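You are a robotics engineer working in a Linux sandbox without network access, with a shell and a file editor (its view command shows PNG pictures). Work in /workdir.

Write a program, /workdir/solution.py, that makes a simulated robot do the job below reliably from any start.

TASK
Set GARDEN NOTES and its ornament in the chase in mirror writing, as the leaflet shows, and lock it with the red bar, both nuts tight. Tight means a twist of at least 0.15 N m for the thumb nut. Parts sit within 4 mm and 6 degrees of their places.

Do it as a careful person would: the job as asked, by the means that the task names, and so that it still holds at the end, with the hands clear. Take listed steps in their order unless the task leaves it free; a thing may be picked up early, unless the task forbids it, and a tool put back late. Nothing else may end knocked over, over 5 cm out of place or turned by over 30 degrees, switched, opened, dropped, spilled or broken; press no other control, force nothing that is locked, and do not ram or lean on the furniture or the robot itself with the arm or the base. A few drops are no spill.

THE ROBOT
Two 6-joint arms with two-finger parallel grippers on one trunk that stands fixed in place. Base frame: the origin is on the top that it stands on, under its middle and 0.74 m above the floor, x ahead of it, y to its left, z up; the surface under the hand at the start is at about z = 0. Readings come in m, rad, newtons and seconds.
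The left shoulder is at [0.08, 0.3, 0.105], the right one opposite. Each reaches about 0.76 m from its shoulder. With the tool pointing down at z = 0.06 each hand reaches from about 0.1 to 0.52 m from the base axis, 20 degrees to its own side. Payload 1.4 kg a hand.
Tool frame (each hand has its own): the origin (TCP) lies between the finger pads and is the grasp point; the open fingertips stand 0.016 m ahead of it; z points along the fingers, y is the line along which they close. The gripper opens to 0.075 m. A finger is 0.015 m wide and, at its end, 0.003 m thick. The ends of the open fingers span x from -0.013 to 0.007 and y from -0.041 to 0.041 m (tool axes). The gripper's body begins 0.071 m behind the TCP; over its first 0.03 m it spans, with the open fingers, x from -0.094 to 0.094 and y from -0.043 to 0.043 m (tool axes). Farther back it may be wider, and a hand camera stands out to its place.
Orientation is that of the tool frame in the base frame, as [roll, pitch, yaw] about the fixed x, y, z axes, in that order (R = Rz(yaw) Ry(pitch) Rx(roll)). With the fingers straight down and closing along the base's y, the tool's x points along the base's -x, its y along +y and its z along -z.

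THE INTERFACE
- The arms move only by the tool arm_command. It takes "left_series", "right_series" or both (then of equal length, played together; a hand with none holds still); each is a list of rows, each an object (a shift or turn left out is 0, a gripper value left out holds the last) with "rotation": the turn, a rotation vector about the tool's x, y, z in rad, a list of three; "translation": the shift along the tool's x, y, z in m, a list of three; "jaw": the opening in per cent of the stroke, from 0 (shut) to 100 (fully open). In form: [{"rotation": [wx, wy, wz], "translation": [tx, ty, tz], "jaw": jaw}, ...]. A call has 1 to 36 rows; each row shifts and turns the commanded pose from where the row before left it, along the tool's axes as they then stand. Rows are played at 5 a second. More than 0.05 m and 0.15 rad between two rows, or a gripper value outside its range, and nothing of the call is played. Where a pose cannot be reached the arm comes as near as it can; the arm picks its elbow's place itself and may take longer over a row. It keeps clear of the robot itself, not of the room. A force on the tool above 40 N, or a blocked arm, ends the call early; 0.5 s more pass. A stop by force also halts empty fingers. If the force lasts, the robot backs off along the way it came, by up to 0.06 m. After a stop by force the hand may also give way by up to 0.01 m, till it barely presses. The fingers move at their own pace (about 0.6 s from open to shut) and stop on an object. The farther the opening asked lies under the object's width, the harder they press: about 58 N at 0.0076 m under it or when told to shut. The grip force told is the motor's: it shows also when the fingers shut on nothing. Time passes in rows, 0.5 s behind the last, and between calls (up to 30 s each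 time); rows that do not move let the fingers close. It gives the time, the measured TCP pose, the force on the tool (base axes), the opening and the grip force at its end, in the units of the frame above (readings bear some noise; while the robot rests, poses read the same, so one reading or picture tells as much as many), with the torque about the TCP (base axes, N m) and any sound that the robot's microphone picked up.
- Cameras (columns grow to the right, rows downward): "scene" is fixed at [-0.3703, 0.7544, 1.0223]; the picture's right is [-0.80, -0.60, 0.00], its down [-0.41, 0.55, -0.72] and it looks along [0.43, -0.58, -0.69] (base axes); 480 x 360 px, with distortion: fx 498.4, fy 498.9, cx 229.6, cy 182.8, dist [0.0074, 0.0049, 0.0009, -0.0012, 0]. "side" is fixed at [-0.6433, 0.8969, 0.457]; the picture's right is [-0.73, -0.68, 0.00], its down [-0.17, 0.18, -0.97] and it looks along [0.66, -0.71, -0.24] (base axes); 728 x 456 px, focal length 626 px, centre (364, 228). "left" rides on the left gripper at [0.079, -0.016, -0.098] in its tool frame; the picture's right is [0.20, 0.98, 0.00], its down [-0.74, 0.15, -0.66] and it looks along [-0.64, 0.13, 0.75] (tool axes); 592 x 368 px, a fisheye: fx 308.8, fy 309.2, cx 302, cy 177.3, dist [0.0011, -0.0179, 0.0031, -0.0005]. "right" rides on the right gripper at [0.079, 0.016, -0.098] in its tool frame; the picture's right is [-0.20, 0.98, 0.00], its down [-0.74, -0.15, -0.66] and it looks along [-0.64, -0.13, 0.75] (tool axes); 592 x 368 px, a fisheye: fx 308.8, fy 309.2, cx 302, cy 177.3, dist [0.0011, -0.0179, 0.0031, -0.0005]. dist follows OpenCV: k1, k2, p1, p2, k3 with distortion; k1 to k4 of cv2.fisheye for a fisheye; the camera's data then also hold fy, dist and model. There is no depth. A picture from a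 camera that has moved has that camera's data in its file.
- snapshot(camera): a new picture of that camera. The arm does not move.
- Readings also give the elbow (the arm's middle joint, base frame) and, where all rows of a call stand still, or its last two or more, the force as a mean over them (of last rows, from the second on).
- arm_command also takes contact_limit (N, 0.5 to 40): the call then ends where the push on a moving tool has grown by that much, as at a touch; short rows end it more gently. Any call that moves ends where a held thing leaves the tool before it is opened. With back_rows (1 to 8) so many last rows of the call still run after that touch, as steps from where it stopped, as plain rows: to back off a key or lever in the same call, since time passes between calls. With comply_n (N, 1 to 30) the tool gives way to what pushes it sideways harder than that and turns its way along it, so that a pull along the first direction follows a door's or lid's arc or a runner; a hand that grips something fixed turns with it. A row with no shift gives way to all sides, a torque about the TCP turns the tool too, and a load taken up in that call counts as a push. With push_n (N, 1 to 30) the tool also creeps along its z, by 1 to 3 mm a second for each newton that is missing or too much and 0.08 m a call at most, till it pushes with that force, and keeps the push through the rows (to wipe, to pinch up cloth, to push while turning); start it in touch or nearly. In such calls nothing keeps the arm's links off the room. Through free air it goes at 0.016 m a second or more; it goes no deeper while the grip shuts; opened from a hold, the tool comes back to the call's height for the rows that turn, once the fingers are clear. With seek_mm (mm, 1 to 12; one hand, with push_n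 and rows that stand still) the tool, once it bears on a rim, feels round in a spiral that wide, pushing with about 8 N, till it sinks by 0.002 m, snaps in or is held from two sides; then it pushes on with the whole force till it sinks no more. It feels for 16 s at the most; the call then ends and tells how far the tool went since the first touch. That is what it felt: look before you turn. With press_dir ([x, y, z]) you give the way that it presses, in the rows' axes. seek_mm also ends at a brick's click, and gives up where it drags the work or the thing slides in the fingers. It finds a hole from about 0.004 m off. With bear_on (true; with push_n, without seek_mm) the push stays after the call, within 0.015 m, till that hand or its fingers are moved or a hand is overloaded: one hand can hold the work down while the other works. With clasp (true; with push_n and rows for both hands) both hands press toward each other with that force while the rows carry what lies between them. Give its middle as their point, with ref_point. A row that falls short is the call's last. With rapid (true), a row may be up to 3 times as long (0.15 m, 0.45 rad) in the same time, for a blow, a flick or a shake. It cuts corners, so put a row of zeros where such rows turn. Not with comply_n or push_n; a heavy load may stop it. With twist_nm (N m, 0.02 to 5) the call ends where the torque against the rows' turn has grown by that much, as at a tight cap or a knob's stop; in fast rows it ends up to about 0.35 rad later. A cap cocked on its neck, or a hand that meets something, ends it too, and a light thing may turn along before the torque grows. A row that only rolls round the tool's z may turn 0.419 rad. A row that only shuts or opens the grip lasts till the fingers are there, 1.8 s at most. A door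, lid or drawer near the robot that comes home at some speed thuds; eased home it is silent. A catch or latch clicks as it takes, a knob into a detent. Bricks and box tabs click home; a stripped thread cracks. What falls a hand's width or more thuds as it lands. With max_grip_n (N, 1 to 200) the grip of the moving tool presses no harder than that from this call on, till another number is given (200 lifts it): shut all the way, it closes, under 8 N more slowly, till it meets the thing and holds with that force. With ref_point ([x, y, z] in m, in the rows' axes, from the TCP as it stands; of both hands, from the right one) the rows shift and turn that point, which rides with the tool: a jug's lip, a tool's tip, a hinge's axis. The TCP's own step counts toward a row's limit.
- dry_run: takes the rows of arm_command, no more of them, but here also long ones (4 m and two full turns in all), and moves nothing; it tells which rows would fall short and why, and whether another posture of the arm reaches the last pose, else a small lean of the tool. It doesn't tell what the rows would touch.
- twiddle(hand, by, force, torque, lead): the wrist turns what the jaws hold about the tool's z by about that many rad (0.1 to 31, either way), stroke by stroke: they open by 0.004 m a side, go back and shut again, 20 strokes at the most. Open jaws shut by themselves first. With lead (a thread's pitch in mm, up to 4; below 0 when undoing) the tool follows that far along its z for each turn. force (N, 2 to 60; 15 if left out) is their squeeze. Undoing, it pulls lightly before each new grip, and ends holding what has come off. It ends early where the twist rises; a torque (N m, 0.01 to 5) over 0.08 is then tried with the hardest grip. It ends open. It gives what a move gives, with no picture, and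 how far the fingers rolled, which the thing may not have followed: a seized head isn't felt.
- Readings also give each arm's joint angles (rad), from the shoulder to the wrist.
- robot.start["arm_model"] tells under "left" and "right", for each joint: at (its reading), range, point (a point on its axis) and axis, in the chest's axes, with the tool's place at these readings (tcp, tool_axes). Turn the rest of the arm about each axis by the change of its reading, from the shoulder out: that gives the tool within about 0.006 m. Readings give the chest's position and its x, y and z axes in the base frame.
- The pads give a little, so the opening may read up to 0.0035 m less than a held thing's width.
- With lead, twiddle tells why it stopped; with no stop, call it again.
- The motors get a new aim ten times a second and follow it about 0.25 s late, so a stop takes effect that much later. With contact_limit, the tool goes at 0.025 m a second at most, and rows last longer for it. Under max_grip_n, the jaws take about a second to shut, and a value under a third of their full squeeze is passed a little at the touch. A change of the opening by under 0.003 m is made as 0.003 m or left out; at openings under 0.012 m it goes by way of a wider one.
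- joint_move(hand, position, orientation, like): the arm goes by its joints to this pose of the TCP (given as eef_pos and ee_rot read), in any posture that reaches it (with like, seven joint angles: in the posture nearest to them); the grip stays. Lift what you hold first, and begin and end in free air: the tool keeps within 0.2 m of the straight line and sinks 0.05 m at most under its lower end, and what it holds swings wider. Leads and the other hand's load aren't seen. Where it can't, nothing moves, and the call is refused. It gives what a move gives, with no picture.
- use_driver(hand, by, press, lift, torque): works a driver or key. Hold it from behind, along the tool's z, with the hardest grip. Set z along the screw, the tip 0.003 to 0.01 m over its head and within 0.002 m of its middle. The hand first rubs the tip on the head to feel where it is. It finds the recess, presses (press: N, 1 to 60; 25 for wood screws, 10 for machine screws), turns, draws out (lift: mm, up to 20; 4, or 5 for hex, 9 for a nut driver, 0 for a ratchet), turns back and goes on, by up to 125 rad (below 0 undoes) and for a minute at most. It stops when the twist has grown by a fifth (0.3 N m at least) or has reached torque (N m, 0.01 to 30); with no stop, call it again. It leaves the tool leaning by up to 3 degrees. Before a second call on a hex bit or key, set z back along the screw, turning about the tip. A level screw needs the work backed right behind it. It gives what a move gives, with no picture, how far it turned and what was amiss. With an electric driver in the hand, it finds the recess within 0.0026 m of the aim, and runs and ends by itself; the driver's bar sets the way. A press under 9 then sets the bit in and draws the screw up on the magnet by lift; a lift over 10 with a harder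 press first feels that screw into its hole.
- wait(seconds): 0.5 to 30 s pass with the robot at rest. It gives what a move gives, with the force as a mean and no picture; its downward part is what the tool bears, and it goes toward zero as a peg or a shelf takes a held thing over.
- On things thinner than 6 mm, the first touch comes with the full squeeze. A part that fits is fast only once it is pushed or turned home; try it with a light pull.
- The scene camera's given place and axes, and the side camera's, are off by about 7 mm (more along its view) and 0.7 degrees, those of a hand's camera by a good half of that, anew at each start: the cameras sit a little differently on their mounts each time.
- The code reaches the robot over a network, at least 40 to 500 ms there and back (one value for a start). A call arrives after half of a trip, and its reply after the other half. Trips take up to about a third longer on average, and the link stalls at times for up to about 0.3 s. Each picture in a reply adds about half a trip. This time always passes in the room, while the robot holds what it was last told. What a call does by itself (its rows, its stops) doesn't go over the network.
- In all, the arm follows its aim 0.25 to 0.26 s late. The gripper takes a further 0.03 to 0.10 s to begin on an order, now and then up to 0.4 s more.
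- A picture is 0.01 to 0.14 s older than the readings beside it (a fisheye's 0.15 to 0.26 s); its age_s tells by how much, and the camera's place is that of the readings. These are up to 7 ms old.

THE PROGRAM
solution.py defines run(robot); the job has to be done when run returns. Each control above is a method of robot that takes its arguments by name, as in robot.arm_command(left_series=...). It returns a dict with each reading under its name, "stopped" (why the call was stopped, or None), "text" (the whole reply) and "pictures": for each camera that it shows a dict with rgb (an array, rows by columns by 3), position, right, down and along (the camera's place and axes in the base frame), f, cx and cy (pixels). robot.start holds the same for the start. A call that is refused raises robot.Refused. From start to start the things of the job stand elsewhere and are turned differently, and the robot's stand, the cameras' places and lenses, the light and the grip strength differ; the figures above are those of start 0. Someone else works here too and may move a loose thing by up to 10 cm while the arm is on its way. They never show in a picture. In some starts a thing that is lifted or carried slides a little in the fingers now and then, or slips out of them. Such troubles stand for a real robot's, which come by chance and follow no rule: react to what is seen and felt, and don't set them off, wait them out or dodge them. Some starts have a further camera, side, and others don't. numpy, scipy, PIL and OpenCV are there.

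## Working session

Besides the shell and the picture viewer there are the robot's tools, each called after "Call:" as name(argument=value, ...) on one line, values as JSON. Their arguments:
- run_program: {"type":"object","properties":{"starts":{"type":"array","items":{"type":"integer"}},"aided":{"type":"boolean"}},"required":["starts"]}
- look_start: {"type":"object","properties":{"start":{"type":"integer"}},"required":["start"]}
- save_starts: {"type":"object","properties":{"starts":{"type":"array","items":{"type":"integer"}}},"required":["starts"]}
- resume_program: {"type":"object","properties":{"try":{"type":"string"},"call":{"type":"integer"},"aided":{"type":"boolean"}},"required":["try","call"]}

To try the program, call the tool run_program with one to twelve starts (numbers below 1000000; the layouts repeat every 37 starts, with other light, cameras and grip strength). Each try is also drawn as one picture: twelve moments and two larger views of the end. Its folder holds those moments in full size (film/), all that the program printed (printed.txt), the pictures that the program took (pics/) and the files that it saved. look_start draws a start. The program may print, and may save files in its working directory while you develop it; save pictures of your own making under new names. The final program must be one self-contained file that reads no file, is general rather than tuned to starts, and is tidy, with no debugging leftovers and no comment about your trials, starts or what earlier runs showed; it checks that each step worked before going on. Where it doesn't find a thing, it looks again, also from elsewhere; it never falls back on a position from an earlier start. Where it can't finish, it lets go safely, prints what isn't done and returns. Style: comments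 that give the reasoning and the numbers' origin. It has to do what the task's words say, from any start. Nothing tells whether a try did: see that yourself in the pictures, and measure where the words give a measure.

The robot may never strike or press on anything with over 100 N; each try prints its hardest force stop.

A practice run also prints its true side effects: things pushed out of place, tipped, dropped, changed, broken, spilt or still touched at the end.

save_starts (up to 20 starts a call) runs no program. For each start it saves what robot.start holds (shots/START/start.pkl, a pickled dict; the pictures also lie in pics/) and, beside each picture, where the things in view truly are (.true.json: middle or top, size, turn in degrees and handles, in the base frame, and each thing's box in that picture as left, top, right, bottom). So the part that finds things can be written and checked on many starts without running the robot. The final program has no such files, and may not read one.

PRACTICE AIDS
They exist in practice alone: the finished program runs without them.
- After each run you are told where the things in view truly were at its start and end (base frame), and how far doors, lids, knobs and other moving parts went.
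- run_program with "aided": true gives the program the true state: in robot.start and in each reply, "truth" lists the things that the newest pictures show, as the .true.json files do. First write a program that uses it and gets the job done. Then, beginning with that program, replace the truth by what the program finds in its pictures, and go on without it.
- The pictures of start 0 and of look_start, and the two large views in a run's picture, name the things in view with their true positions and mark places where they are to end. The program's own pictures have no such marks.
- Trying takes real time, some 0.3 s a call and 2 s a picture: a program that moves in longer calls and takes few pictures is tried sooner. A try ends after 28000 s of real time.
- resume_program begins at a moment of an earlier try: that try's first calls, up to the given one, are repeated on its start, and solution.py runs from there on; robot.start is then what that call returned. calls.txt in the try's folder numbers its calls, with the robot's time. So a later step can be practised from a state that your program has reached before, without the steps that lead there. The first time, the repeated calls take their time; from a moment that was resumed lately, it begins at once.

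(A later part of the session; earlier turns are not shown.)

```bash
cd /workdir; cat src/e_view.py src/f_world.py src/g_find.py
```

```text
# ---------------------------------------------------------------- pictures

# Blur lets the brighter side of an edge grow, by about this many pixels into the dark faces of the type.
INK_BLUR = 0.35


class View:
    """One picture of a hand's camera."""

    def __init__(self, picture):
        self.focal, self.centre = np.array([picture["f"], picture["fy"]]), np.array([picture["cx"], picture["cy"]])
        self.distortion = np.r_[np.array(picture["dist"])[::-1], 1]
        # The table's colour is the commonest near that of pale wood; dividing by it removes the colour cast.
        rgb = picture["rgb"].astype(np.float32)
        colours = rgb[::4, ::4].reshape(-1, 3) + 1
        colours = colours[colours[:, 1] > 50]
        ratios, table = colours / colours[:, 1:2], np.array([1.21, 1, 0.72])
        for window in (0.1, 0.05, 0.04):
            near = np.abs(ratios - table).max(1) < window
            if near.sum() > 300:
                table = np.median(ratios[near], 0)
        self.rgb = rgb / table.astype(np.float32)
        self.hidden = np.zeros(rgb.shape[:2], np.uint8)
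        self.camera = np.eye(4)
        self.blurred = {}

    def project(self, points):
        """Pixels of points in the camera's frame, by the fisheye model."""
        off_axis = np.hypot(points[..., X], points[..., Y]) + 1e-12
        angle = np.arctan2(off_axis, points[..., Z])
        bent = angle * np.polyval(self.distortion, np.minimum(angle, 1.4) ** 2)
        return self.centre + self.focal * points[..., :2] * (bent / off_axis)[..., None]

    def rays(self, pixels):
        flat = (pixels - self.centre) / self.focal
        angle = bent = length(flat) + 1e-12
        for _ in range(4):
            angle = bent / np.polyval(self.distortion, angle ** 2)
        return np.concatenate([flat * (np.sin(angle) / bent)[..., None], np.cos(angle)[..., None]], -1)

    def slopes(self, points, normals):
        """Pixels that the points move along the normals for each metre along the camera's axes."""
        here = self.project(points)
        return np.stack([((self.project(points + 1e-6 * e) - here) * normals).sum(1) for e in np.eye(3)], 1) * 1e6

    def edge_pixels(self, points, tangents):
        """Pixels and outward normals of outline points in the camera's frame."""
        pixels = self.project(points)
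        along = self.project(points + 1e-5 * tangents) - pixels
        return pixels, along[:, ::-1] * [-1, 1] / (length(along)[:, None] + 1e-12)

    @staticmethod
    def pick(image, pixels, outside=0):
        pixels = np.float32(pixels)
        values = cv2.remap(image, pixels.reshape(len(pixels), -1, 2), None, cv2.INTER_LINEAR, borderValue=[outside] * 3)
        return values.reshape(pixels.shape[:-1] + image.shape[2:])

    def finger_mask(self, mount, width, scale=1):
        mask = np.zeros(np.array(self.hidden.shape) * scale, np.uint8)
        for sections in finger_corners(width):
            for near, far in zip(sections, sections[1:]):
                rings = np.linspace(near, far, 3)
                rings = np.concatenate([rings, (rings + np.roll(rings, 1, 1)) / 2], 1)
                pixels = (self.project(apply(inverse(mount), rings)) + 0.5) * scale - 0.5
                for half in (pixels[:2], pixels[1:]):
                    cv2.fillConvexPoly(mask, cv2.convexHull(np.int32(half.reshape(-1, 2) * 8)), 1, shift=3)
        return mask

    def hide_robot(self, arm, arms=()):
        """Mark the fingers, the gripper's body (the lowest rows), the arms and the lens's dark corners."""
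        hidden = self.finger_mask(arm.mount, arm.width)
        rows, columns = np.indices(hidden.shape)
        hidden[(rows > 300) | (np.hypot(columns - self.centre[0], rows - self.centre[1]) > 295)] = 1
        for other in arms:
            balls = other.balls(other.joints)[:12 if other is arm else None]
            for point, radius in zip(apply(inverse(arm.pose @ arm.mount), balls[:, :3]), balls[:, 3]):
                if point[Z] > 0:
                    size = self.focal[0] * np.arcsin(min(radius / length(point), 1))
                    cv2.circle(hidden, tuple(int(v) for v in self.project(point)), int(size), 1, -1)
        self.hidden = cv2.dilate(hidden, np.ones((7, 7), np.uint8))

    def shows(self, points, camera):
        """The pixels of a grid of points, and which of them show well from this camera pose.

        Beyond 55 degrees from the vertical parts hide too much of themselves, and beyond 0.42 m they are too small."""
        pixels, rays = self.project(apply(inverse(camera), points)), points - camera[:3, 3]
        near = length(rays) < np.minimum(0.42, -rays[..., Z] / np.cos(55 * DEG))
        return pixels, near & (self.pick(self.hidden, pixels, 1) == 0)

    def find_edges(self, pixels, normals, contrasts, reach):
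        """Along each normal, within reach pixels: the offset of the best drop in contrast, and its steepness."""
        blur = max(0.6, reach / 8)
        if blur not in self.blurred:
            self.blurred[blur] = cv2.GaussianBlur(self.rgb, (0, 0), blur)
        step = max(0.5, reach / 12)
        offsets = np.arange(-reach - 2 * step, reach + 2.01 * step, step)
        colours = self.pick(self.blurred[blur], pixels[:, None] + normals[:, None] * offsets[:, None])
        profile = (colours * contrasts[:, None]).sum(-1) / (colours.mean((1, 2))[:, None] + 10)
        drop = (profile[:, :-2] - profile[:, 2:]) / (2 * step) * max(1, blur)
        before, peak, after, offsets = drop[:, :-2], drop[:, 1:-1], drop[:, 2:], offsets[2:-2]
        steep = np.where((peak >= before) & (peak >= after), peak, 0)
        best = np.arange(len(pixels)), (steep * np.exp(-0.5 * (offsets / reach) ** 2)).argmax(1)
        fine = 0.5 * (before - after)[best] / np.minimum((before - 2 * peak + after)[best], -1e-9)
        return offsets[best[1]] + step * np.clip(fine, -0.5, 0.5), steep[best]


def edge_weights(offsets, steepness, reach):
    """Faint edges count less (a clear one drops by 0.12 a pixel), and so do those far from the model."""
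    return np.clip(steepness / 0.12, 0, 1) / np.hypot(1, offsets / max(reach / 3, 0.7)) / max(1, reach / 2)


def fit_mount(arm, views):
    """Correct the camera's place on the hand from the outline of the open fingers."""
    corners = finger_corners(STROKE)[:, :-1]
    starts = np.vstack([corners[:, :-1].reshape(-1, 3), corners[:, 0].reshape(-1, 3)])
    ends = np.vstack([corners[:, 1:].reshape(-1, 3), np.roll(corners[:, 0], 1, 1).reshape(-1, 3)])
    counts = np.ceil(length(ends - starts) / 0.0015).astype(int)
    points = np.vstack([a + np.outer(np.arange(n) + 0.5, b - a) / n for a, b, n in zip(starts, ends, counts) if n])
    tangents = np.repeat(ends - starts, counts, 0)
    spread, total, agree = np.r_[[0.0035] * 3, [0.005] * 3], np.zeros(6), 0
    for reach in (24, 24, 16, 12, 8, 5, 3, 2, 2):
        seen = apply(inverse(arm.mount), points)
        pixels, normals = views[0].edge_pixels(seen, tangents @ arm.mount[:3, :3])
        mask = views[0].finger_mask(arm.mount, STROKE, 4)
        covered = {d: View.pick(mask, (pixels + d * normals + 0.5) * 4 - 0.5) > 0 for d in (-3, -1, 1, 3)}
        k = (covered[1] != covered[-1]) & ~(covered[3] & covered[-3]) & (pixels[:, 1] < 300)
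        seen, pixels, normals = seen[k], pixels[k], normals[k] * np.where(covered[1][k], -1, 1)[:, None]
        slopes = views[0].slopes(seen, normals)
        rows = np.tile(-np.c_[slopes, np.cross(seen, slopes)], (len(views), 1))
        darker = np.tile([-1.2, -0.3, 0.5], (len(seen), 1))
        offsets, steepness = np.hstack([view.find_edges(pixels, normals, darker, reach) for view in views])
        weights = edge_weights(offsets, steepness, reach)
        rows *= weights[:, None]
        step = np.linalg.solve(rows.T @ rows + np.diag(spread ** -2), rows.T @ (offsets * weights) - total / spread ** 2)
        arm.mount, total = arm.mount @ pose_of(step), total + step
        agree = np.mean((np.abs(offsets) < 0.7) & (steepness > 0.05))
    return agree


# ---------------------------------------------------------------- tracking

def lying(place, angle):
    """The uncertainty of a part that lies flat."""
    return np.array([place, place, 0.0002, 0.003, 0.003, angle])


class Thing:
    """A part, with its pose in the frame of what carries it: the table (None), the chase or a hand."""

    def __init__(self, kind, local, parent=None):
        self.kind, self.local, self.parent = kind, local, parent
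        self.shown, self.support, self.sides = 0, 0.0, 0
        self.seen_from = []
        self.outline = sum(len(prism.outline) for prism in SHAPES[kind] if prism.material != WOOD)

    @property
    def pose(self):
        return self.local if self.parent is None else self.parent.pose @ self.local

    def nudge(self, step):
        self.local = self.local @ pose_of(step)

    @property
    def confirmed(self):
        """Did the last picture show enough of its outline, and where the model has it?"""
        return self.shown >= 12 and self.support > 0.5

    @property
    def sure(self):
        """Seen from two places 4 cm apart; a part in one of the leaflet's drawings would not keep its place."""
        return len(self.seen_from) > 1 and length(np.ptp(self.seen_from, axis=0)) > 0.04


def carry_over(pose):
    """Turns a small step of a frame into the step of another frame that is fixed to it at this pose."""
    back = pose[:3, :3].T
    return np.block([[back, back @ np.cross(pose[:3, 3], np.eye(3))], [np.zeros((3, 3)), back]])


def cast(things, poses, rays):
    """For rays from the camera, with the things' poses in its frame: reach, material and index of what is met."""
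    reach, material, owner = np.full(len(rays), np.inf), np.full(len(rays), TABLE), np.full(len(rays), -1)
    for index, (thing, pose) in enumerate(zip(things, poses)):
        eye, local = inverse(pose)[:3, 3], rays @ pose[:3, :3] + 1e-12
        size = length(SHAPES[thing.kind][0].high) + 0.003
        k = np.flatnonzero(eye @ eye - (local @ eye) ** 2 < size ** 2)
        for prism in SHAPES[thing.kind] if len(k) else ():
            met = prism.hit(eye, local[k])
            nearer = met < reach[k]
            reach[k[nearer]], material[k[nearer]], owner[k[nearer]] = met[nearer], prism.material, index
    return reach, material, owner


class Edges:
    """The points of the things' outlines that a picture should show, and what it shows there."""

    def __init__(self, view, things, poses, reach, blur=INK_BLUR):
        rows = []
        for index, (thing, pose) in enumerate(zip(things, poses)):
            for prism in SHAPES[thing.kind]:
                points, tangents = prism.silhouette(inverse(pose)[:3, 3])
                labels = np.tile((index, prism.material), (len(points), 1))
                rows.append(np.c_[apply(pose, points), tangents @ pose[:3, :3].T, labels, prism.quarter])
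        rows = np.vstack(rows)
        pixels, normals = view.edge_pixels(rows[:, :3], rows[:, 3:6])
        k = np.flatnonzero(View.pick(view.hidden, pixels[:, None] + [[-3], [3]] * normals[:, None], 1).max(1) == 0)
        probes = np.vstack([pixels[k] + d * normals[k] for d in (-1.5, 1.5)])
        depth, material, met = (a.reshape(2, -1) for a in cast(things, poses, view.rays(probes)))
        owner, inside, quarter = rows[k, 6:].astype(int).T
        contrasts = CONTRAST[inside, material[1]]
        clear = (met[0] == owner) & (material[0] == inside) & contrasts.any(1) & (depth.min(0) > length(rows[k, :3]) - 0.015)
        k = k[clear]
        self.points, self.pixels, self.normals = rows[k, :3], pixels[k], normals[k]
        self.owner, self.quarter, self.inky = owner[clear], quarter[clear], inside[clear] == INK
        self.offsets = self.steepness = np.zeros(0)
        if len(k):
            self.offsets, self.steepness = view.find_edges(self.pixels, self.normals, contrasts[clear], reach)
        self.offsets = self.offsets + blur * self.inky
        self.weights = edge_weights(self.offsets, self.steepness, reach)
        self.slopes = view.slopes(self.points, self.normals)

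    def support(self, index):
        """How well a thing's outline is found, from 0 to 1, and how many of its four sides show.

        A stick that is misplaced lengthwise still fits along its long sides, so the worst side counts half."""
        own = self.owner == index
        fit = np.exp(-(self.offsets[own] / 1.2) ** 2) * np.clip(self.steepness[own] / 0.06, 0, 1)
        sides = [fit[self.quarter[own] == q].mean() for q in range(4) if np.sum(self.quarter[own] == q) >= 4]
        return ((fit.mean() + min(sides)) / 2 if sides else 0.0), len(sides)


class World:
    """A Kalman filter over both arms' errors and all parts' poses."""

    def __init__(self, arms):
        self.arms, self.things = list(arms), []
        self.covariance = np.diag(np.concatenate([arm.SPREAD for arm in arms]) ** 2)

    def span(self, node):
        size = len(ArmModel.SPREAD)
        if node in self.arms:
            return np.arange(size) + size * self.arms.index(node)
        return np.arange(6) + size * len(self.arms) + 6 * self.things.index(node)

    def add(self, thing, spread):
        self.things.append(thing)
        self.covariance = np.pad(self.covariance, (0, 6))
        self.loosen(thing, spread)

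    def remove(self, thing):
        span = self.span(thing)
        self.covariance = np.delete(np.delete(self.covariance, span, 0), span, 1)
        self.things.remove(thing)

    def loosen(self, thing, spread):
        span = self.span(thing)
        self.covariance[span, span] += np.square(spread)

    def put(self, thing, parent, local, spread):
        """The thing now rides on parent, and only this is known of its pose."""
        self.remove(thing)
        thing.parent, thing.local = parent, local
        self.add(thing, spread)

    def age_slack(self, arm):
        """The slack is forgotten over about 0.3 rad of joint travel, and in part by any move."""
        kept = 0.9 * np.exp(-length(arm.joints - arm.seen_at) / 0.3)
        span = self.span(arm)[arm.SLACK]
        arm.errors[arm.SLACK] *= kept
        self.covariance[span] *= kept
        self.covariance[:, span] *= kept
        self.covariance[span, span] += (1 - kept ** 2) * arm.SPREAD[arm.SLACK] ** 2
        arm.seen_at = arm.joints

    def poses_in(self, arm):
        back = inverse(arm.pose @ arm.mount)
        return [back @ thing.pose for thing in self.things]

    def rows(self, arm, sensitivity, poses, points, slopes, owner):
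        """How the pixel measures of points on the things change with the filter's state."""
        rows = np.zeros((len(points), len(self.covariance)))
        for index in np.unique(owner):
            k, thing = np.flatnonzero(owner == index), self.things[index]
            local = slopes[k] @ poses[index][:3, :3]
            own = np.c_[local, np.cross(apply(inverse(poses[index]), points[k]), local)]
            rows[np.ix_(k, self.span(thing))] = own
            if thing.parent in self.things:
                rows[np.ix_(k, self.span(thing.parent))] = own @ carry_over(thing.local)
            if thing.parent is not arm:
                rows[np.ix_(k, self.span(arm))] = -own @ carry_over(arm.mount @ poses[index]) @ sensitivity
        return rows

    def update(self, arm, view, reaches, sightings=()):
        """Fit arm and things to the picture's edges, from coarse to fine. Sightings (thing, point on it, pixel)
        only lead the fit near enough to begin."""
        if not self.things:
            return
        sensitivity, prior = arm.sensitivity(), np.linalg.inv(self.covariance)
        total, blur = np.zeros(len(prior)), self.span(arm)[arm.BLUR]

        def solve(rows, offsets, weights):
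            rows = rows * weights[:, None]
            information = prior + rows.T @ rows
            step = np.linalg.solve(information, rows.T @ (offsets * weights) - prior @ total)
            total[:] += step
            for node in self.arms + self.things:
                node.nudge(step[self.span(node)])
            return information

        for tolerance in (30, 10, 4, 2) if sightings else ():
            poses = self.poses_in(arm)
            owner = np.repeat([self.things.index(thing) for thing, _, _ in sightings], 2)
            points = np.array([apply(poses[i], point) for i, (_, point, _) in zip(owner[::2], sightings)])
            offsets = np.array([pixel for _, _, pixel in sightings]) - view.project(points)
            points = np.repeat(points, 2, 0)
            slopes = view.slopes(points, np.tile(np.eye(2), (len(sightings), 1)))
            solve(self.rows(arm, sensitivity, poses, points, slopes, owner), offsets.ravel(),
                  np.repeat(1 / np.hypot(1, length(offsets) / tolerance), 2))
        information = prior
        for last, reach in zip([False] * len(reaches) + [True], [*reaches, 2]):
            poses = self.poses_in(arm)
            edges = Edges(view, self.things, poses, reach, INK_BLUR - arm.errors[arm.BLUR])
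            for index, thing in enumerate(self.things if reach == 2 else ()):
                thing.shown, (thing.support, thing.sides) = np.sum(edges.owner == index), edges.support(index)
                if last and not thing.confirmed:
                    edges.weights[edges.owner == index] = 0
            rows = self.rows(arm, sensitivity, poses, edges.points, edges.slopes, edges.owner)
            rows[:, blur] = edges.inky
            information = solve(rows, edges.offsets, edges.weights)
        covariance = np.linalg.inv(information)
        self.covariance = (covariance + covariance.T) / 2
        # Errors of the models are the same along an edge, so no picture may settle a part for good.
        view.camera = arm.pose @ arm.mount
        for thing in self.things:
            if thing.confirmed:
                self.loosen(thing, [0.0002, 0.0002, 0, 0, 0, 0.0002 / length(SHAPES[thing.kind][0].high)])
                thing.seen_from.append(view.camera[:3, 3])


# ---------------------------------------------------------------- finding

def stencils(kind, cell, count, size):
    """Top views of a part at count turns, size mm wide, with cell mm to a pixel."""
    shade = {INK: 1, STICK: 1, RED: 1, PLATE: 0.6, WALL: -1, HOLE: kind == "nut"}
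    cells, found = int(size / cell) // 2 * 2 + 1, []
    for angle in np.arange(count) * PERIOD[kind] / count:
        image = np.zeros((cells * 4, cells * 4), np.float32)
        for prism in SHAPES[kind]:
            loops = [loop @ turn(Z, angle)[:2, :2].T * 4 / cell + cells * 2 - 0.5 for loop in prism.loops]
            cv2.fillPoly(image, [np.int32(loop * 8) for loop in loops], float(shade.get(prism.material, 0)), shift=3)
        image = cv2.GaussianBlur(cv2.resize(image, (cells, cells), interpolation=cv2.INTER_AREA), (0, 0), 0.6)
        # Long parts are cut out with a margin of 12 mm, so that their neighbours don't count.
        x, y, wide, high = cv2.boundingRect(np.uint8(np.abs(image) > 0.3))
        x, y = (max(0, min(a, cells - a - b) - int(12 / cell)) for a, b in ((x, wide), (y, high)))
        found.append((kind, angle, image[y:cells - y, x:cells - x]))
    return found


def inkiness(r, g, b):
    """Wood and table are yellow, ink is not, even where it shines. Only what lies near wood counts."""
    yellow, window = r - 0.7 * b, np.ones((13, 13), np.uint8)
    around = cv2.morphologyEx(yellow, cv2.MORPH_CLOSE, window)
    wood = cv2.blur((r - b) / (r + b + 6), (2, 2)) > 0.1
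    return (around - yellow) / (np.abs(around) + 12) * cv2.dilate(np.uint8(wood), window, iterations=2)


def redness(r, g, b):
    return (r - g) / (r + g + 6)


def hollowness(r, g, b):
    """Brass loses its colour where it shines, so a nut is found by its dark hole."""
    around = cv2.morphologyEx(g, cv2.MORPH_CLOSE, np.ones((11, 11), np.uint8))
    return (around - g) / (around + 12)


def coolness(r, g, b):
    return np.clip((b - r) / (b + r + 6) / 0.12, 0, 1) * np.clip(2 * g / np.median(g) - 1.5, -0.6, 0.5)


# For each family: height and cell (mm) of the top view, the measure, its range on the part, the least correlation,
# the least share in view, and the stencils.
FAMILIES = [
    (22, 1.5, inkiness, (0.2, 1), 0.75, 0.97, [s for k in WIDTH for s in stencils(k, 1.5, round(PERIOD[k] / DEG / 10), 44)]),
    (6, 2.5, redness, (0.06, 0.21), 0.65, 0.85, stencils("stick", 2.5, 45, 185)),
    (5, 2.5, redness, (0.23, 1), 0.65, 0.75, stencils("bar", 2.5, 45, 185)),
    (NUT_TOP, 1, hollowness, (0.25, 1), 0.75, 0.97, stencils("nut", 1, 1, 17)),
    (10, 4, coolness, (0.1, 1), 0.7, 0.6, stencils("chase", 4, 60, 280)),
]


def top_view(view, height, cell, reach=0.3):
    """The picture laid on a level plane round the camera: colours, where they count, and the first cell's place."""
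    eye = view.camera[:3, 3]
    steps = np.arange(-reach, reach, cell)
    points = np.stack([*np.meshgrid(steps + eye[X], steps + eye[Y]), np.full((len(steps),) * 2, height)], -1)
    pixels, good = view.shows(points, view.camera)
    x, y, wide, high = cv2.boundingRect(np.uint8(good))
    window = slice(y, y + max(high, 1)), slice(x, x + max(wide, 1))
    return View.pick(view.rgb, pixels[window]), good[window], points[y, x]


def try_out(view, kind, pose):
    """Fit a lone part to the picture: the share of its outline that is found, and its pose."""
    thing, spread = Thing(kind, inverse(view.camera) @ pose), np.array([0.005, 0.005, 0.01, 0.04, 0.04, 0.15])
    total = np.zeros(6)
    for reach in (8, 5, 3, 2, 2):
        edges = Edges(view, [thing], [thing.local], reach)
        slopes = edges.slopes @ thing.local[:3, :3]
        rows = np.c_[slopes, np.cross(apply(inverse(thing.local), edges.points), slopes)] * edges.weights[:, None]
        step = np.linalg.solve(rows.T @ rows + np.diag(spread ** -2),
                               rows.T @ (edges.offsets * edges.weights) - total / spread ** 2)
        thing.nudge(step)
        total += step
    support, sides = edges.support(0)
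    return support * (sides == 4), view.camera @ thing.local


def sight(view, kinds):
    """The parts in the picture that are of these kinds or their families: (kind, pose, share of outline found)."""
    found = []
    for height, cell, measure, (least, most), alike, in_view, family in FAMILIES:
        if not any(kind in kinds for kind, _, _ in family):
            continue
        colours, good, origin = top_view(view, height * MM, cell * MM)
        if good.sum() < 100:
            continue
        colours[~good] = np.median(colours[good, 1])
        image = np.float32(measure(*cv2.split(colours)) * good)
        # A faint grain keeps the correlation from finding shapes in blank areas.
        grainy = image + np.float32(np.indices(image.shape).sum(0) % 2 * least / 3)
        best = np.zeros(image.shape, np.float32)
        for _, _, stencil in family:
            padded = np.pad(grainy, [(n // 2, n // 2) for n in stencil.shape])
            best = np.maximum(best, cv2.matchTemplate(padded, stencil, cv2.TM_CCOEFF_NORMED))
        apart = np.ones((min(family[0][2].shape),) * 2, np.uint8)
        for peak in np.argwhere((best > alike) & (best == cv2.dilate(best, apart)))[:, ::-1]:
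            guesses = []
            for kind, angle, stencil in family:
                patch = cv2.getRectSubPix(grainy, np.add(stencil.shape[::-1], 4), peak.astype(float))
                _, likeness, _, corner = cv2.minMaxLoc(cv2.matchTemplate(patch, stencil, cv2.TM_CCOEFF_NORMED))
                guesses.append((likeness, kind, angle, peak + corner - 2, stencil))
            guesses.sort(key=lambda guess: -guess[0])
            cells = np.argwhere(guesses[0][4] > 0.55)[:, ::-1] + peak - np.array(guesses[0][4].shape[::-1]) // 2
            values, shown = View.pick(image, cells), View.pick(np.uint8(good), cells) > 0
            if shown.mean() < in_view or not least < np.median(values[shown]) < most:
                continue
            # D, G and O, or S and the leaf either way up, correlate much alike; their outlines tell them apart.
            tried = []
            for likeness, kind, angle, middle, _ in guesses:
                new = all(kind != k or abs(wrap(angle - yaw_of(p), PERIOD[k])) > 40 * DEG for k, p, _ in tried)
                if new and len(tried) < 4 and likeness > guesses[0][0] - 0.1:
                    share, pose = try_out(view, kind, shift(*(origin[:2] + middle * cell * MM)) @ turn(Z, angle))
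                    tried.append((kind, pose, share))
            found += [entry for entry in sorted(tried, key=lambda entry: entry[2])[-1:] if entry[2] > 0.5]
    return found
```

```bash
cd /workdir; cat src/h_move.py src/i_look.py src/j_plan.py
```

```text
# ---------------------------------------------------------------- moving

# How far each joint rests from its aim through friction, as its readings show.
DEAD_BAND = np.array([2.5, 6, 5, 9.5, 6.5, 10]) * 1e-3


def line(start, end, pace):
    """Poses from start to end in steps of at most pace, and of 3.5 rad for each metre of it."""
    step = step_of(inverse(start) @ end)
    count = int(max(length(step[:3]), length(step[3:]) / 3.5) / pace) + 1
    return [start @ pose_of(step * (i + 1) / count) for i in range(count)]


def raised(pose, height):
    return shift(z=height) @ pose


class Arm(ArmModel):
    """Moves a hand to true poses."""

    def __init__(self, name, robot):
        super().__init__(name)
        self.robot, self.reply, self.held = robot, robot.start, None
        self.read(robot.start)
        self.aim, self.trim = self.motor_pose(self.joints), np.zeros(6)

    def motor_pose(self, joints):
        return self.foot @ chain(joints)[-1]

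    def reset_aim(self):
        """Rows count from the commanded pose, which is not known at the start or after a stop; so set it anew."""
        self.aim = self.motor_pose(self.joints)
        try:
            self.read(self.robot.joint_move(hand=self.name, position=self.aim[:3, 3].tolist(),
                                            orientation=Rotation.from_matrix(self.aim[:3, :3]).as_euler("xyz").tolist(),
                                            like=list(self.reply[self.name + "_joint angles"])))
        except self.robot.Refused as refusal:
            print("The aim could not be set anew:", refusal)

    def play(self, aims=(), jaw=None, rest=0, **options):
        """Send the motors through these poses, one to a row. Returns why they stopped early, or None."""
        aims = list(aims)
        aims += [aims[-1] if aims else self.aim] * rest
        for first in range(0, len(aims), 36):
            rows = []
            for aim in aims[first:first + 36]:
                step = step_of(inverse(self.aim) @ aim)
                rows.append({"translation": step[:3].tolist(), "rotation": step[3:].tolist()})
                self.aim = aim
            if jaw is not None:
                rows[0]["jaw"] = float(np.clip(jaw / STROKE * 100, 0, 100))
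            self.reply = self.robot.arm_command(**{self.name + "_series": rows}, **options)
            self.read(self.reply)
            if self.reply["stopped"] or "push_n" in options:
                self.reset_aim()
                break
        return self.reply["stopped"]

    def aims_for(self, postures, pace):
        aims = [self.aim]
        for joints in postures:
            aims += line(aims[-1], self.motor_pose(joints + self.trim), pace)
        return aims[1:]

    def reach(self, tool):
        joints = self.joints_for(tool)
        if leeway(joints).min() < 0:
            raise Trouble(f"the {self.name} hand can't reach there")
        return joints

    def glide(self, *tools, pace=0.02, **options):
        """Go straight from one true pose to the next."""
        return self.play(self.aims_for(map(self.reach, tools), pace), **options)

    def shake(self, tool, strength=1.8):
        """Go there and shake the joints ever less, so that friction leaves them near their aims."""
        joints = self.reach(tool)
        shakes = [joints + DEAD_BAND * size * (-1) ** i for i, size in enumerate(np.linspace(strength, 0.8, 6))]
        return self.play(self.aims_for([joints, *shakes, joints], 0.02))

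    def settle(self, tool, within=0.0015, tries=4):
        """In free air: the joints stick about 1 mm off at random, so shake again till the hand is near enough."""
        for _ in range(tries):
            if self.shake(tool):
                raise Trouble(self.reply["stopped"])
            error = length((self.pose - tool)[:3, 3] * [1, 1, 0.7])
            if error < 0.006:
                self.trim = 0.9 * self.trim + 0.3 * (self.reach(tool) - self.joints)
            if error < within:
                return
        if error > 0.005:
            raise Trouble(f"the {self.name} hand stays {error / MM:.0f} mm short")

    def arc(self, tool, dip):
        """Postures on a way round the arm's foot to this pose, drawn in by dip, with what it holds kept level."""
        ends = []
        for pose in (self.pose, tool):
            x, y, z = pose[:3, 3] - self.foot[:3, 3]
            heading, yaw = np.arctan2(y, x), np.arctan2(-pose[0, 1], pose[1, 1])
            lean = step_of(turn(Z, -yaw) @ pose @ DOWN)[3:]
            ends.append(np.r_[np.hypot(x, y), heading, z, wrap(yaw - heading), lean])
        change = np.abs(ends[1] - ends[0])
        count = int(max(change[0] + 2 * dip + 0.3 * change[1], change[2], (change[1] + change[3]) / 3.5) / 0.035) + 3
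        postures = []
        for share in np.linspace(0, 1, count + 1)[1:]:
            radius, heading, z, roll, *lean = ends[0] + (ends[1] - ends[0]) * share
            radius -= min(dip * min(1, 3.5 * share, 3.5 - 3.5 * share), max(0, radius - 0.2))
            pose = self.foot @ turn(Z, heading) @ shift(radius, 0, z) @ turn(Z, roll) @ pose_of([0, 0, 0, *lean]) @ DOWN
            postures.append(np.clip(self.joints_for(pose), LOWEST + 0.02, HIGHEST - 0.02))
        return postures


# ---------------------------------------------------------------- looking

# The table within the arms' reach, as a map with a cell for each centimetre.
CELL, CORNER = 0.01, np.array([-0.1, -0.9])
GRID = np.stack([*np.meshgrid(CORNER[X] + CELL * np.arange(90), CORNER[Y] + CELL * np.arange(180)), np.zeros((180, 90))], -1)


def disc(radius):
    return cv2.getStructuringElement(cv2.MORPH_ELLIPSE, (2 * round(radius / CELL) + 1,) * 2)


def on_map(image, points, outside=0):
    return View.pick(image, (points[..., :2] - CORNER) / CELL, outside)


def footprint(kind, margin=0.0):
    x, y = SHAPES[kind][0].high[:2] + margin
    return np.c_[rectangle(-x, x, -y, y), np.zeros(4)]


def crown(kind):
    return np.array([0, 0, SHAPES[kind][-1].high[Z]])


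class Scene(World):
    """The tracked world, and how pictures add parts to it and take them out."""

    def __init__(self, robot):
        super().__init__([Arm(name, robot) for name in ("right", "left")])
        self.robot, self.views, self.fixed = robot, {}, []
        # Where parts have lain, where the table is seen to be bare (above 0) or not, and what is worth a look.
        self.used, self.bare = np.zeros(GRID.shape[:2], np.uint8), np.zeros(GRID.shape[:2], np.float32)
        self.interest = np.zeros(GRID.shape[:2])

    def of_kind(self, kind):
        return [thing for thing in self.things if thing.kind == kind]

    def loose(self):
        return [t for t in self.things if t.kind != "chase" and t not in self.fixed and t.parent not in self.arms]

    def mind(self, place, radius, weight):
        self.interest += weight * (length(GRID[..., :2] - place[:2]) < radius)

    def lose(self, thing):
        """It is not where it was; it can have been moved by 10 cm."""
        self.mind(thing.pose[:3, 3], 0.13, 3)
        self.remove(thing)

    def snapshot(self, arm):
        return View(self.robot.snapshot(camera=arm.name)["pictures"][arm.name])

    def look(self, arm, search=(), reaches=(6, 4, 2)):
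        """Take a picture and track; search it for these kinds, and for any that are not where they were."""
        view = self.views[arm] = self.snapshot(arm)
        self.age_slack(arm)
        view.hide_robot(arm, self.arms)
        view.camera = arm.pose @ arm.mount
        self.absorb(arm, view, sight(view, search), reaches)
        gone = [t for t in self.loose() if t.shown > 0.6 * t.outline and t.support < 0.3]
        for thing in gone:
            self.lose(thing)
        if gone:
            self.absorb(arm, view, sight(view, {thing.kind for thing in gone}), reaches)
        self.chart(arm, view)
        return view

    def chart(self, arm, view):
        """Enter in the maps what the picture shows."""
        pixels, good = view.shows(GRID, view.camera)
        self.interest[cv2.erode(np.uint8(good), disc(0.02)) > 0] *= 0.3
        covered = np.zeros(good.shape, np.uint8)
        covered[good] = cast(self.things, self.poses_in(arm), view.rays(pixels[good]))[2] >= 0
        good &= cv2.dilate(covered, disc(CELL)) == 0
        r, g, b = cv2.split(View.pick(cv2.blur(view.rgb, (3, 3)), pixels))
        plain = (np.abs(r - b) < 0.11 * (r + b)) & (np.abs(r - g) < 0.05 * (r + g))
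        self.bare = np.clip(self.bare + np.float32(good * (2 * plain - 1)), -2, 2)
        for thing in self.things:
            if thing.sure and thing.parent is None:
                corners = (apply(thing.pose, footprint(thing.kind))[:, :2] - CORNER) / CELL
                cv2.fillConvexPoly(self.used, np.int32(np.rint(corners)), 1)

    def pair_up(self, arm, view, sighted):
        """Which known thing is each sighted part? All pairs must agree on how far the arm errs."""
        poses, sensitivity, pairs = self.poses_in(arm), arm.sensitivity(), []
        for number, (kind, pose, _) in enumerate(sighted):
            pixel = view.project(apply(inverse(view.camera) @ pose, crown(kind)))
            for thing in self.of_kind(kind):
                index = self.things.index(thing)
                points = np.tile(apply(poses[index], crown(kind)), (2, 1))
                rows = self.rows(arm, sensitivity, poses, points, view.slopes(points, np.eye(2)), np.full(2, index))
                near = length(pixel - view.project(points[0])) < 12 + 3 * np.sqrt(np.trace(rows @ self.covariance @ rows.T))
                if near and abs(wrap(yaw_of(thing.pose) - yaw_of(pose), min(PERIOD[kind], np.pi))) < 15 * DEG:
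                    pairs.append((number, thing, pixel, (on_plane(view, pixel, thing) - thing.pose[:3, 3])[:2]))
        groups = [([pair for pair in pairs if length(pair[3] - off) < 0.022], length(off)) for *_, off in pairs]
        return max(groups, key=lambda group: len(group[0]) - group[1], default=[[]])[0]

    def absorb(self, arm, view, sighted, reaches):
        """Update from a picture, and take in the sighted parts that are new."""
        pairs, first = self.pair_up(arm, view, sighted), view.camera
        self.update(arm, view, reaches, [(thing, crown(thing.kind), pixel) for _, thing, pixel, _ in pairs])
        new = []
        for kind, pose, share in sighted:
            pose = view.camera @ inverse(first) @ pose
            pixel = view.project(apply(inverse(view.camera) @ pose, crown(kind)))
            thing = Thing(kind, turn(Z, yaw_of(pose)))
            thing.local[:2, 3] = on_plane(view, pixel, thing)[:2]
            if share > 0.58 and self.admit(thing, pixel, share, view):
                new.append((thing, crown(kind), pixel))
        if new:
            self.update(arm, view, reaches, new)
        for thing, _, _ in new:
            if not thing.confirmed:
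                self.remove(thing)

    def admit(self, thing, pixel, share, view):
        """Add a sighted part, unless a known one at its place fits the picture as well."""
        if thing.kind == "chase" and self.of_kind("chase"):
            return False
        rivals = [t for t in self.things if "chase" not in (t.kind, thing.kind)
                  and length((on_plane(view, pixel, t) - t.pose[:3, 3])[:2]) < 0.016]
        for rival in rivals:
            if rival not in self.loose() or rival.confirmed and try_out(view, rival.kind, rival.pose)[0] > share - 0.05:
                return False
        for rival in rivals:
            self.remove(rival)
        for chase in self.of_kind("chase"):
            # What lies within the chase's outline lies on its floor.
            raised_thing = Thing(thing.kind, shift(z=FLOOR * MM))
            local = inverse(chase.pose) @ shift(*on_plane(view, pixel, raised_thing)[:2]) @ turn(Z, yaw_of(thing.pose))
            if np.all(np.abs(local[:2, 3]) < np.array([SIDE, CHASE_Y]) * MM):
                thing.parent, thing.local = chase, shift(*local[:2, 3], FLOOR * MM) @ turn(Z, yaw_of(local))
        self.add(thing, lying(0.03, 0.1))
        return True


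def on_plane(view, pixel, thing):
    """Where a pixel's ray meets the level of the thing's top."""
    eye, ray = view.camera[:3, 3], view.camera[:3, :3] @ view.rays(pixel)
    return eye + ray * (apply(thing.pose, crown(thing.kind))[Z] - eye[Z]) / ray[Z]


# ---------------------------------------------------------------- planning

# Parts are carried with their feet this high, which clears the type in the chase (31 mm).
CARRY = 0.045
# The jaws open by this much more than a part's width.
OPENING = 0.012
# What setting a part down and taking it anew may cost, in the points that risks are counted in below.
REGRASP = 3
# How high the fingertips stay over a part's foot (mm): over the sticks for a block, on the knurled head for a nut.
TIP_HEIGHT = dict.fromkeys(WIDTH, 14) | dict(stick=5, bar=3, nut=6)
# The gripper's body as the task gives it, and the camera and the wrist behind it.
BODY = np.array([(x, y, z) for x in (-94, -47, 0, 47, 94) for y in (-43, 43) for z in (-71, -101)]
                + [(x, y, z) for x, z in ((115, -100), (-85, -166)) for y in (-35, 35)]) * MM
# The camera post at the base's origin, as balls.
POST = np.array([(0, 0, z, 0.05 if z < 0.1 else 0.03) for z in np.arange(0, 0.5, 0.03)])

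Grip = namedtuple("Grip", "pose span tilt quarter")
Move = namedtuple("Move", "cost arm thing symmetry grip spot")


def grip_on(kind, quarter=0, tilt=0.0):
    """The tool's pose on a part, turned by so many quarters and tilted about the closing line."""
    # Tilted, a corner of the fingertip (7 mm from its middle) comes lowest.
    height = (TIP_HEIGHT[kind] + 7 * abs(np.sin(tilt))) * MM
    pose = shift(z=height) @ turn(Z, quarter * np.pi / 2) @ turn(Y, tilt) @ DOWN @ shift(z=-TIP)
    return Grip(pose, 2 * SHAPES[kind][0].high[X if quarter % 2 else Y], tilt, quarter)


def grips_on(kind):
    quarters = range(4) if kind in WIDTH else [0] if kind == "nut" else [0, 2]
    return [grip_on(kind, quarter, tilt * DEG) for quarter in quarters for tilt in range(-32, 33, 8)]


def symmetries(kind):
    return [turn(Z, angle) for angle in np.arange(0, 6.2, max(PERIOD[kind], 30 * DEG))]


@functools.cache
def finger_points(opening):
    """Points on the outer faces of the fingers' lower 38 mm."""
    sections = finger_corners(opening)[:, 1:5, 2:]
    edges = np.concatenate([np.linspace(sections[:, i], sections[:, i + 1], 4)[:-1] for i in range(3)])
    return np.linspace(edges[:, :, 0], edges[:, :, 1], 6).reshape(-1, 3)


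def outline_points(kind):
    corners = footprint(kind)
    return np.linspace(corners, np.roll(corners, 1, 0), 4 if length(corners[0]) < 0.04 else 12).reshape(-1, 3)


def gap(balls, others):
    return (length(balls[:, None, :3] - others[:, :3]) - balls[:, None, 3] - others[:, 3]).min()


def posture(heading, shoulder, side=0):
    """The hand high over the table; with side 1 or -1 it is turned and leant so that its camera looks down."""
    return np.array([heading, shoulder, 1.63 - shoulder, 1.5, -side * 25 * DEG, side * 90 * DEG])


PARKED = posture(0, -0.5)


class Room:
    """What a hand has to keep clear of, as the scene now stands, and the ways to move a part through it."""

    def __init__(self, scene, moving=None):
        self.scene = scene
        boxes = [(thing.pose, prism.low, prism.high) for thing in scene.things for prism in SHAPES[thing.kind]
                 if thing is not moving and thing.parent not in scene.arms and prism.material != HOLE]
        boxes += [(raised(arm.foot, -0.105), [-0.105, -0.04, 0], [0.105, 0.04, 0.008]) for arm in scene.arms]
        self.backs = np.array([inverse(pose) for pose, _, _ in boxes])
        self.low, self.high = (np.array([box[i] for box in boxes])[:, None] for i in (1, 2))
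        # The leaflet, a wall and other things stand round the parts. No picture tells how tall they are, so the
        # hand keeps over the area that the parts were spread on, or near the robot, as far as it can.
        self.area = cv2.morphologyEx(np.pad(scene.used, 30), cv2.MORPH_CLOSE, disc(0.14))[30:-30, 30:-30]
        home = (GRID[..., X] < 0.2) & (np.abs(GRID[..., Y]) < 0.4)
        self.outside = cv2.distanceTransform(np.uint8((self.area == 0) & ~home), cv2.DIST_L2, 5) * CELL
        self.parked = {arm: np.vstack([POST] + [a.balls(PARKED) for a in scene.arms if a is not arm]) for arm in scene.arms}

    def clearance(self, points):
        local = points @ self.backs[:, :3, :3].transpose(0, 2, 1) + self.backs[:, None, :3, 3]
        return np.maximum(self.low - local, local - self.high).max(2).min()

    def straying(self, points):
        """How far points go beyond the parts' area. High up, the room over the arms' start is free as well."""
        aloft = (points[:, Z] > 0.15) & (points[:, X] < 0.45) & (np.abs(points[:, Y]) < 0.42)
        return (on_map(self.outside, points, 1)[:, None].ravel() * ~aloft).max()

    def risk(self, arm, joints, tool, points=None):
        """Points for a posture: for parts near the given points or the body, for straying, for nearing the robot."""
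        body, balls = apply(tool, BODY), arm.balls(joints)
        clear = self.clearance(body if points is None else np.vstack([body, apply(tool, points)]))
        apart = min(gap(balls[6:], self.parked[arm]), gap(balls[18:], balls[:9]) + 0.02)
        return (max(0, 0.005 - clear) / 0.002) ** 2 + (max(0, self.straying(body) - 0.02) / 0.025) ** 2 \
            + (max(0, 0.02 - apart) / 0.015) ** 2

    def cost(self, arm, tool, opening=None):
        """Points for working at a pose and rising from it. Without an opening the fingers are not minded."""
        joints = arm.joints_for(tool)
        if leeway(joints).min() < 0.04:
            return np.inf
        spare = np.minimum(leeway(joints), leeway(arm.joints_for(raised(tool, CARRY))))
        if spare.min() < 0.04:
            return np.inf
        strain = (max(0, 0.2 - spare.min()) / 0.12) ** 2 + (max(0, 0.6 - spare[2]) / 0.25) ** 2
        return strain + self.risk(arm, joints, tool, finger_points(round(opening, 3)) if opening else None)

    def way(self, arm, tool):
        """The postures of the safest of several arcs to a pose."""
        points = finger_points(round(arm.width, 3))[:24]
        if arm.held:
            points = np.vstack([points, apply(arm.held.local, outline_points(arm.held.kind))])
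        best = np.inf, None
        for dip in (0, 0.05, 0.1, 0.16):
            if best[0] > 6 * dip:
                postures = arm.arc(tool, dip)
                risks = [self.risk(arm, joints, arm.tool_at(joints), points) for joints in postures[:-1]]
                best = min(best, (6 * dip + 0.3 * sum(risks), postures), key=lambda entry: entry[0])
        return best[1]

    def taking(self, arm, kind, pose, grip):
        """The least cost of this grip on a part, and the turn of the part's symmetry for it."""
        costs = [(self.cost(arm, pose @ same @ grip.pose, grip.span + OPENING), same) for same in symmetries(kind)]
        cost, same = min(costs, key=lambda entry: entry[0])
        return cost + (grip.tilt / (20 * DEG)) ** 2 + 0.5 * (grip.quarter % 2), same

    def spots(self, kind, start, end):
        """Free places on the table for a part, each with the detour by it, the shortest first."""
        free = (self.area > 0) & (cv2.erode(self.scene.bare, disc(0.02)) >= 0) & (length(GRID[..., :2]) > 0.11)
        places = GRID[::2, ::2][free[::2, ::2]]
        detours = length(places - start[:3, 3]) + length(places - end[:3, 3])
        outline, free = outline_points(kind), np.float32(free)
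        for index in np.argsort(detours):
            for angle in np.arange(0, 6.2 if kind != "nut" else 0.1, 30 * DEG):
                spot = shift(*places[index]) @ turn(Z, angle)
                points = apply(spot, outline) + [0, 0, 0.004]
                if self.clearance(points) > 0.018 and on_map(free, points).min() > 0.5:
                    yield spot, 3 * detours[index]

    def setting_down(self, arm, spot, grip):
        return self.cost(arm, spot @ grip.pose, grip.span + OPENING)

    def next_move(self, thing, finals, goal, banned):
        """The best move of a part: to its goal, or first to a spot where it lies better or the other hand gets it.

        finals: (cost, arm, grip) for each way of setting it in at the goal."""
        takes = {}
        for arm, grip in itertools.product(self.scene.arms, grips_on(thing.kind)):
            cost, same = self.taking(arm, thing.kind, thing.pose, grip)
            key = arm, grip.quarter, grip.tilt
            if cost < np.inf:
                takes[key] = Move(cost + 3 * banned.count(key), arm, thing, same, grip, None)
        moves = [move._replace(cost=move.cost + cost) for cost, arm, grip in finals
                 for move in [takes.get((arm, grip.quarter, grip.tilt))] if move]
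        best = min(moves, key=lambda move: move.cost, default=Move(np.inf, *[None] * 5))
        firsts = few_best(takes.values(), lambda move: (move.cost, move.arm, move.grip))
        lasts = few_best(finals, lambda final: (final[0] + (final[2].tilt / (20 * DEG)) ** 2, *final[1:]))
        if not firsts or not lasts:
            return best
        least = REGRASP + firsts[0].cost + min(cost for cost, _, _ in lasts) - 3 * length((thing.pose - goal)[:3, 3])
        for spot, detour in self.spots(thing.kind, thing.pose, goal):
            if least + detour + 0.5 > best.cost:
                break
            first = min((move._replace(cost=move.cost + self.setting_down(move.arm, spot, move.grip), spot=spot)
                         for move in firsts), key=lambda move: move.cost)
            total = first.cost + REGRASP + detour - 3 * length((thing.pose - goal)[:3, 3])
            if total < best.cost:
                total += min(cost + self.taking(arm, thing.kind, spot, grip)[0] for cost, arm, grip in lasts)
            if total < best.cost:
                best = first._replace(cost=total)
        return best


def few_best(entries, describe):
    """The cheapest entry for each arm and way round, upright or tilted, if it is within 3 points of the best."""
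    chosen, entries = {}, sorted(entries, key=lambda entry: describe(entry)[0])
    for entry in entries:
        cost, arm, grip = describe(entry)
        if cost < describe(entries[0])[0] + 3:
            chosen.setdefault((arm, grip.quarter, np.sign(grip.tilt)), entry)
    return list(chosen.values())[:6]
```

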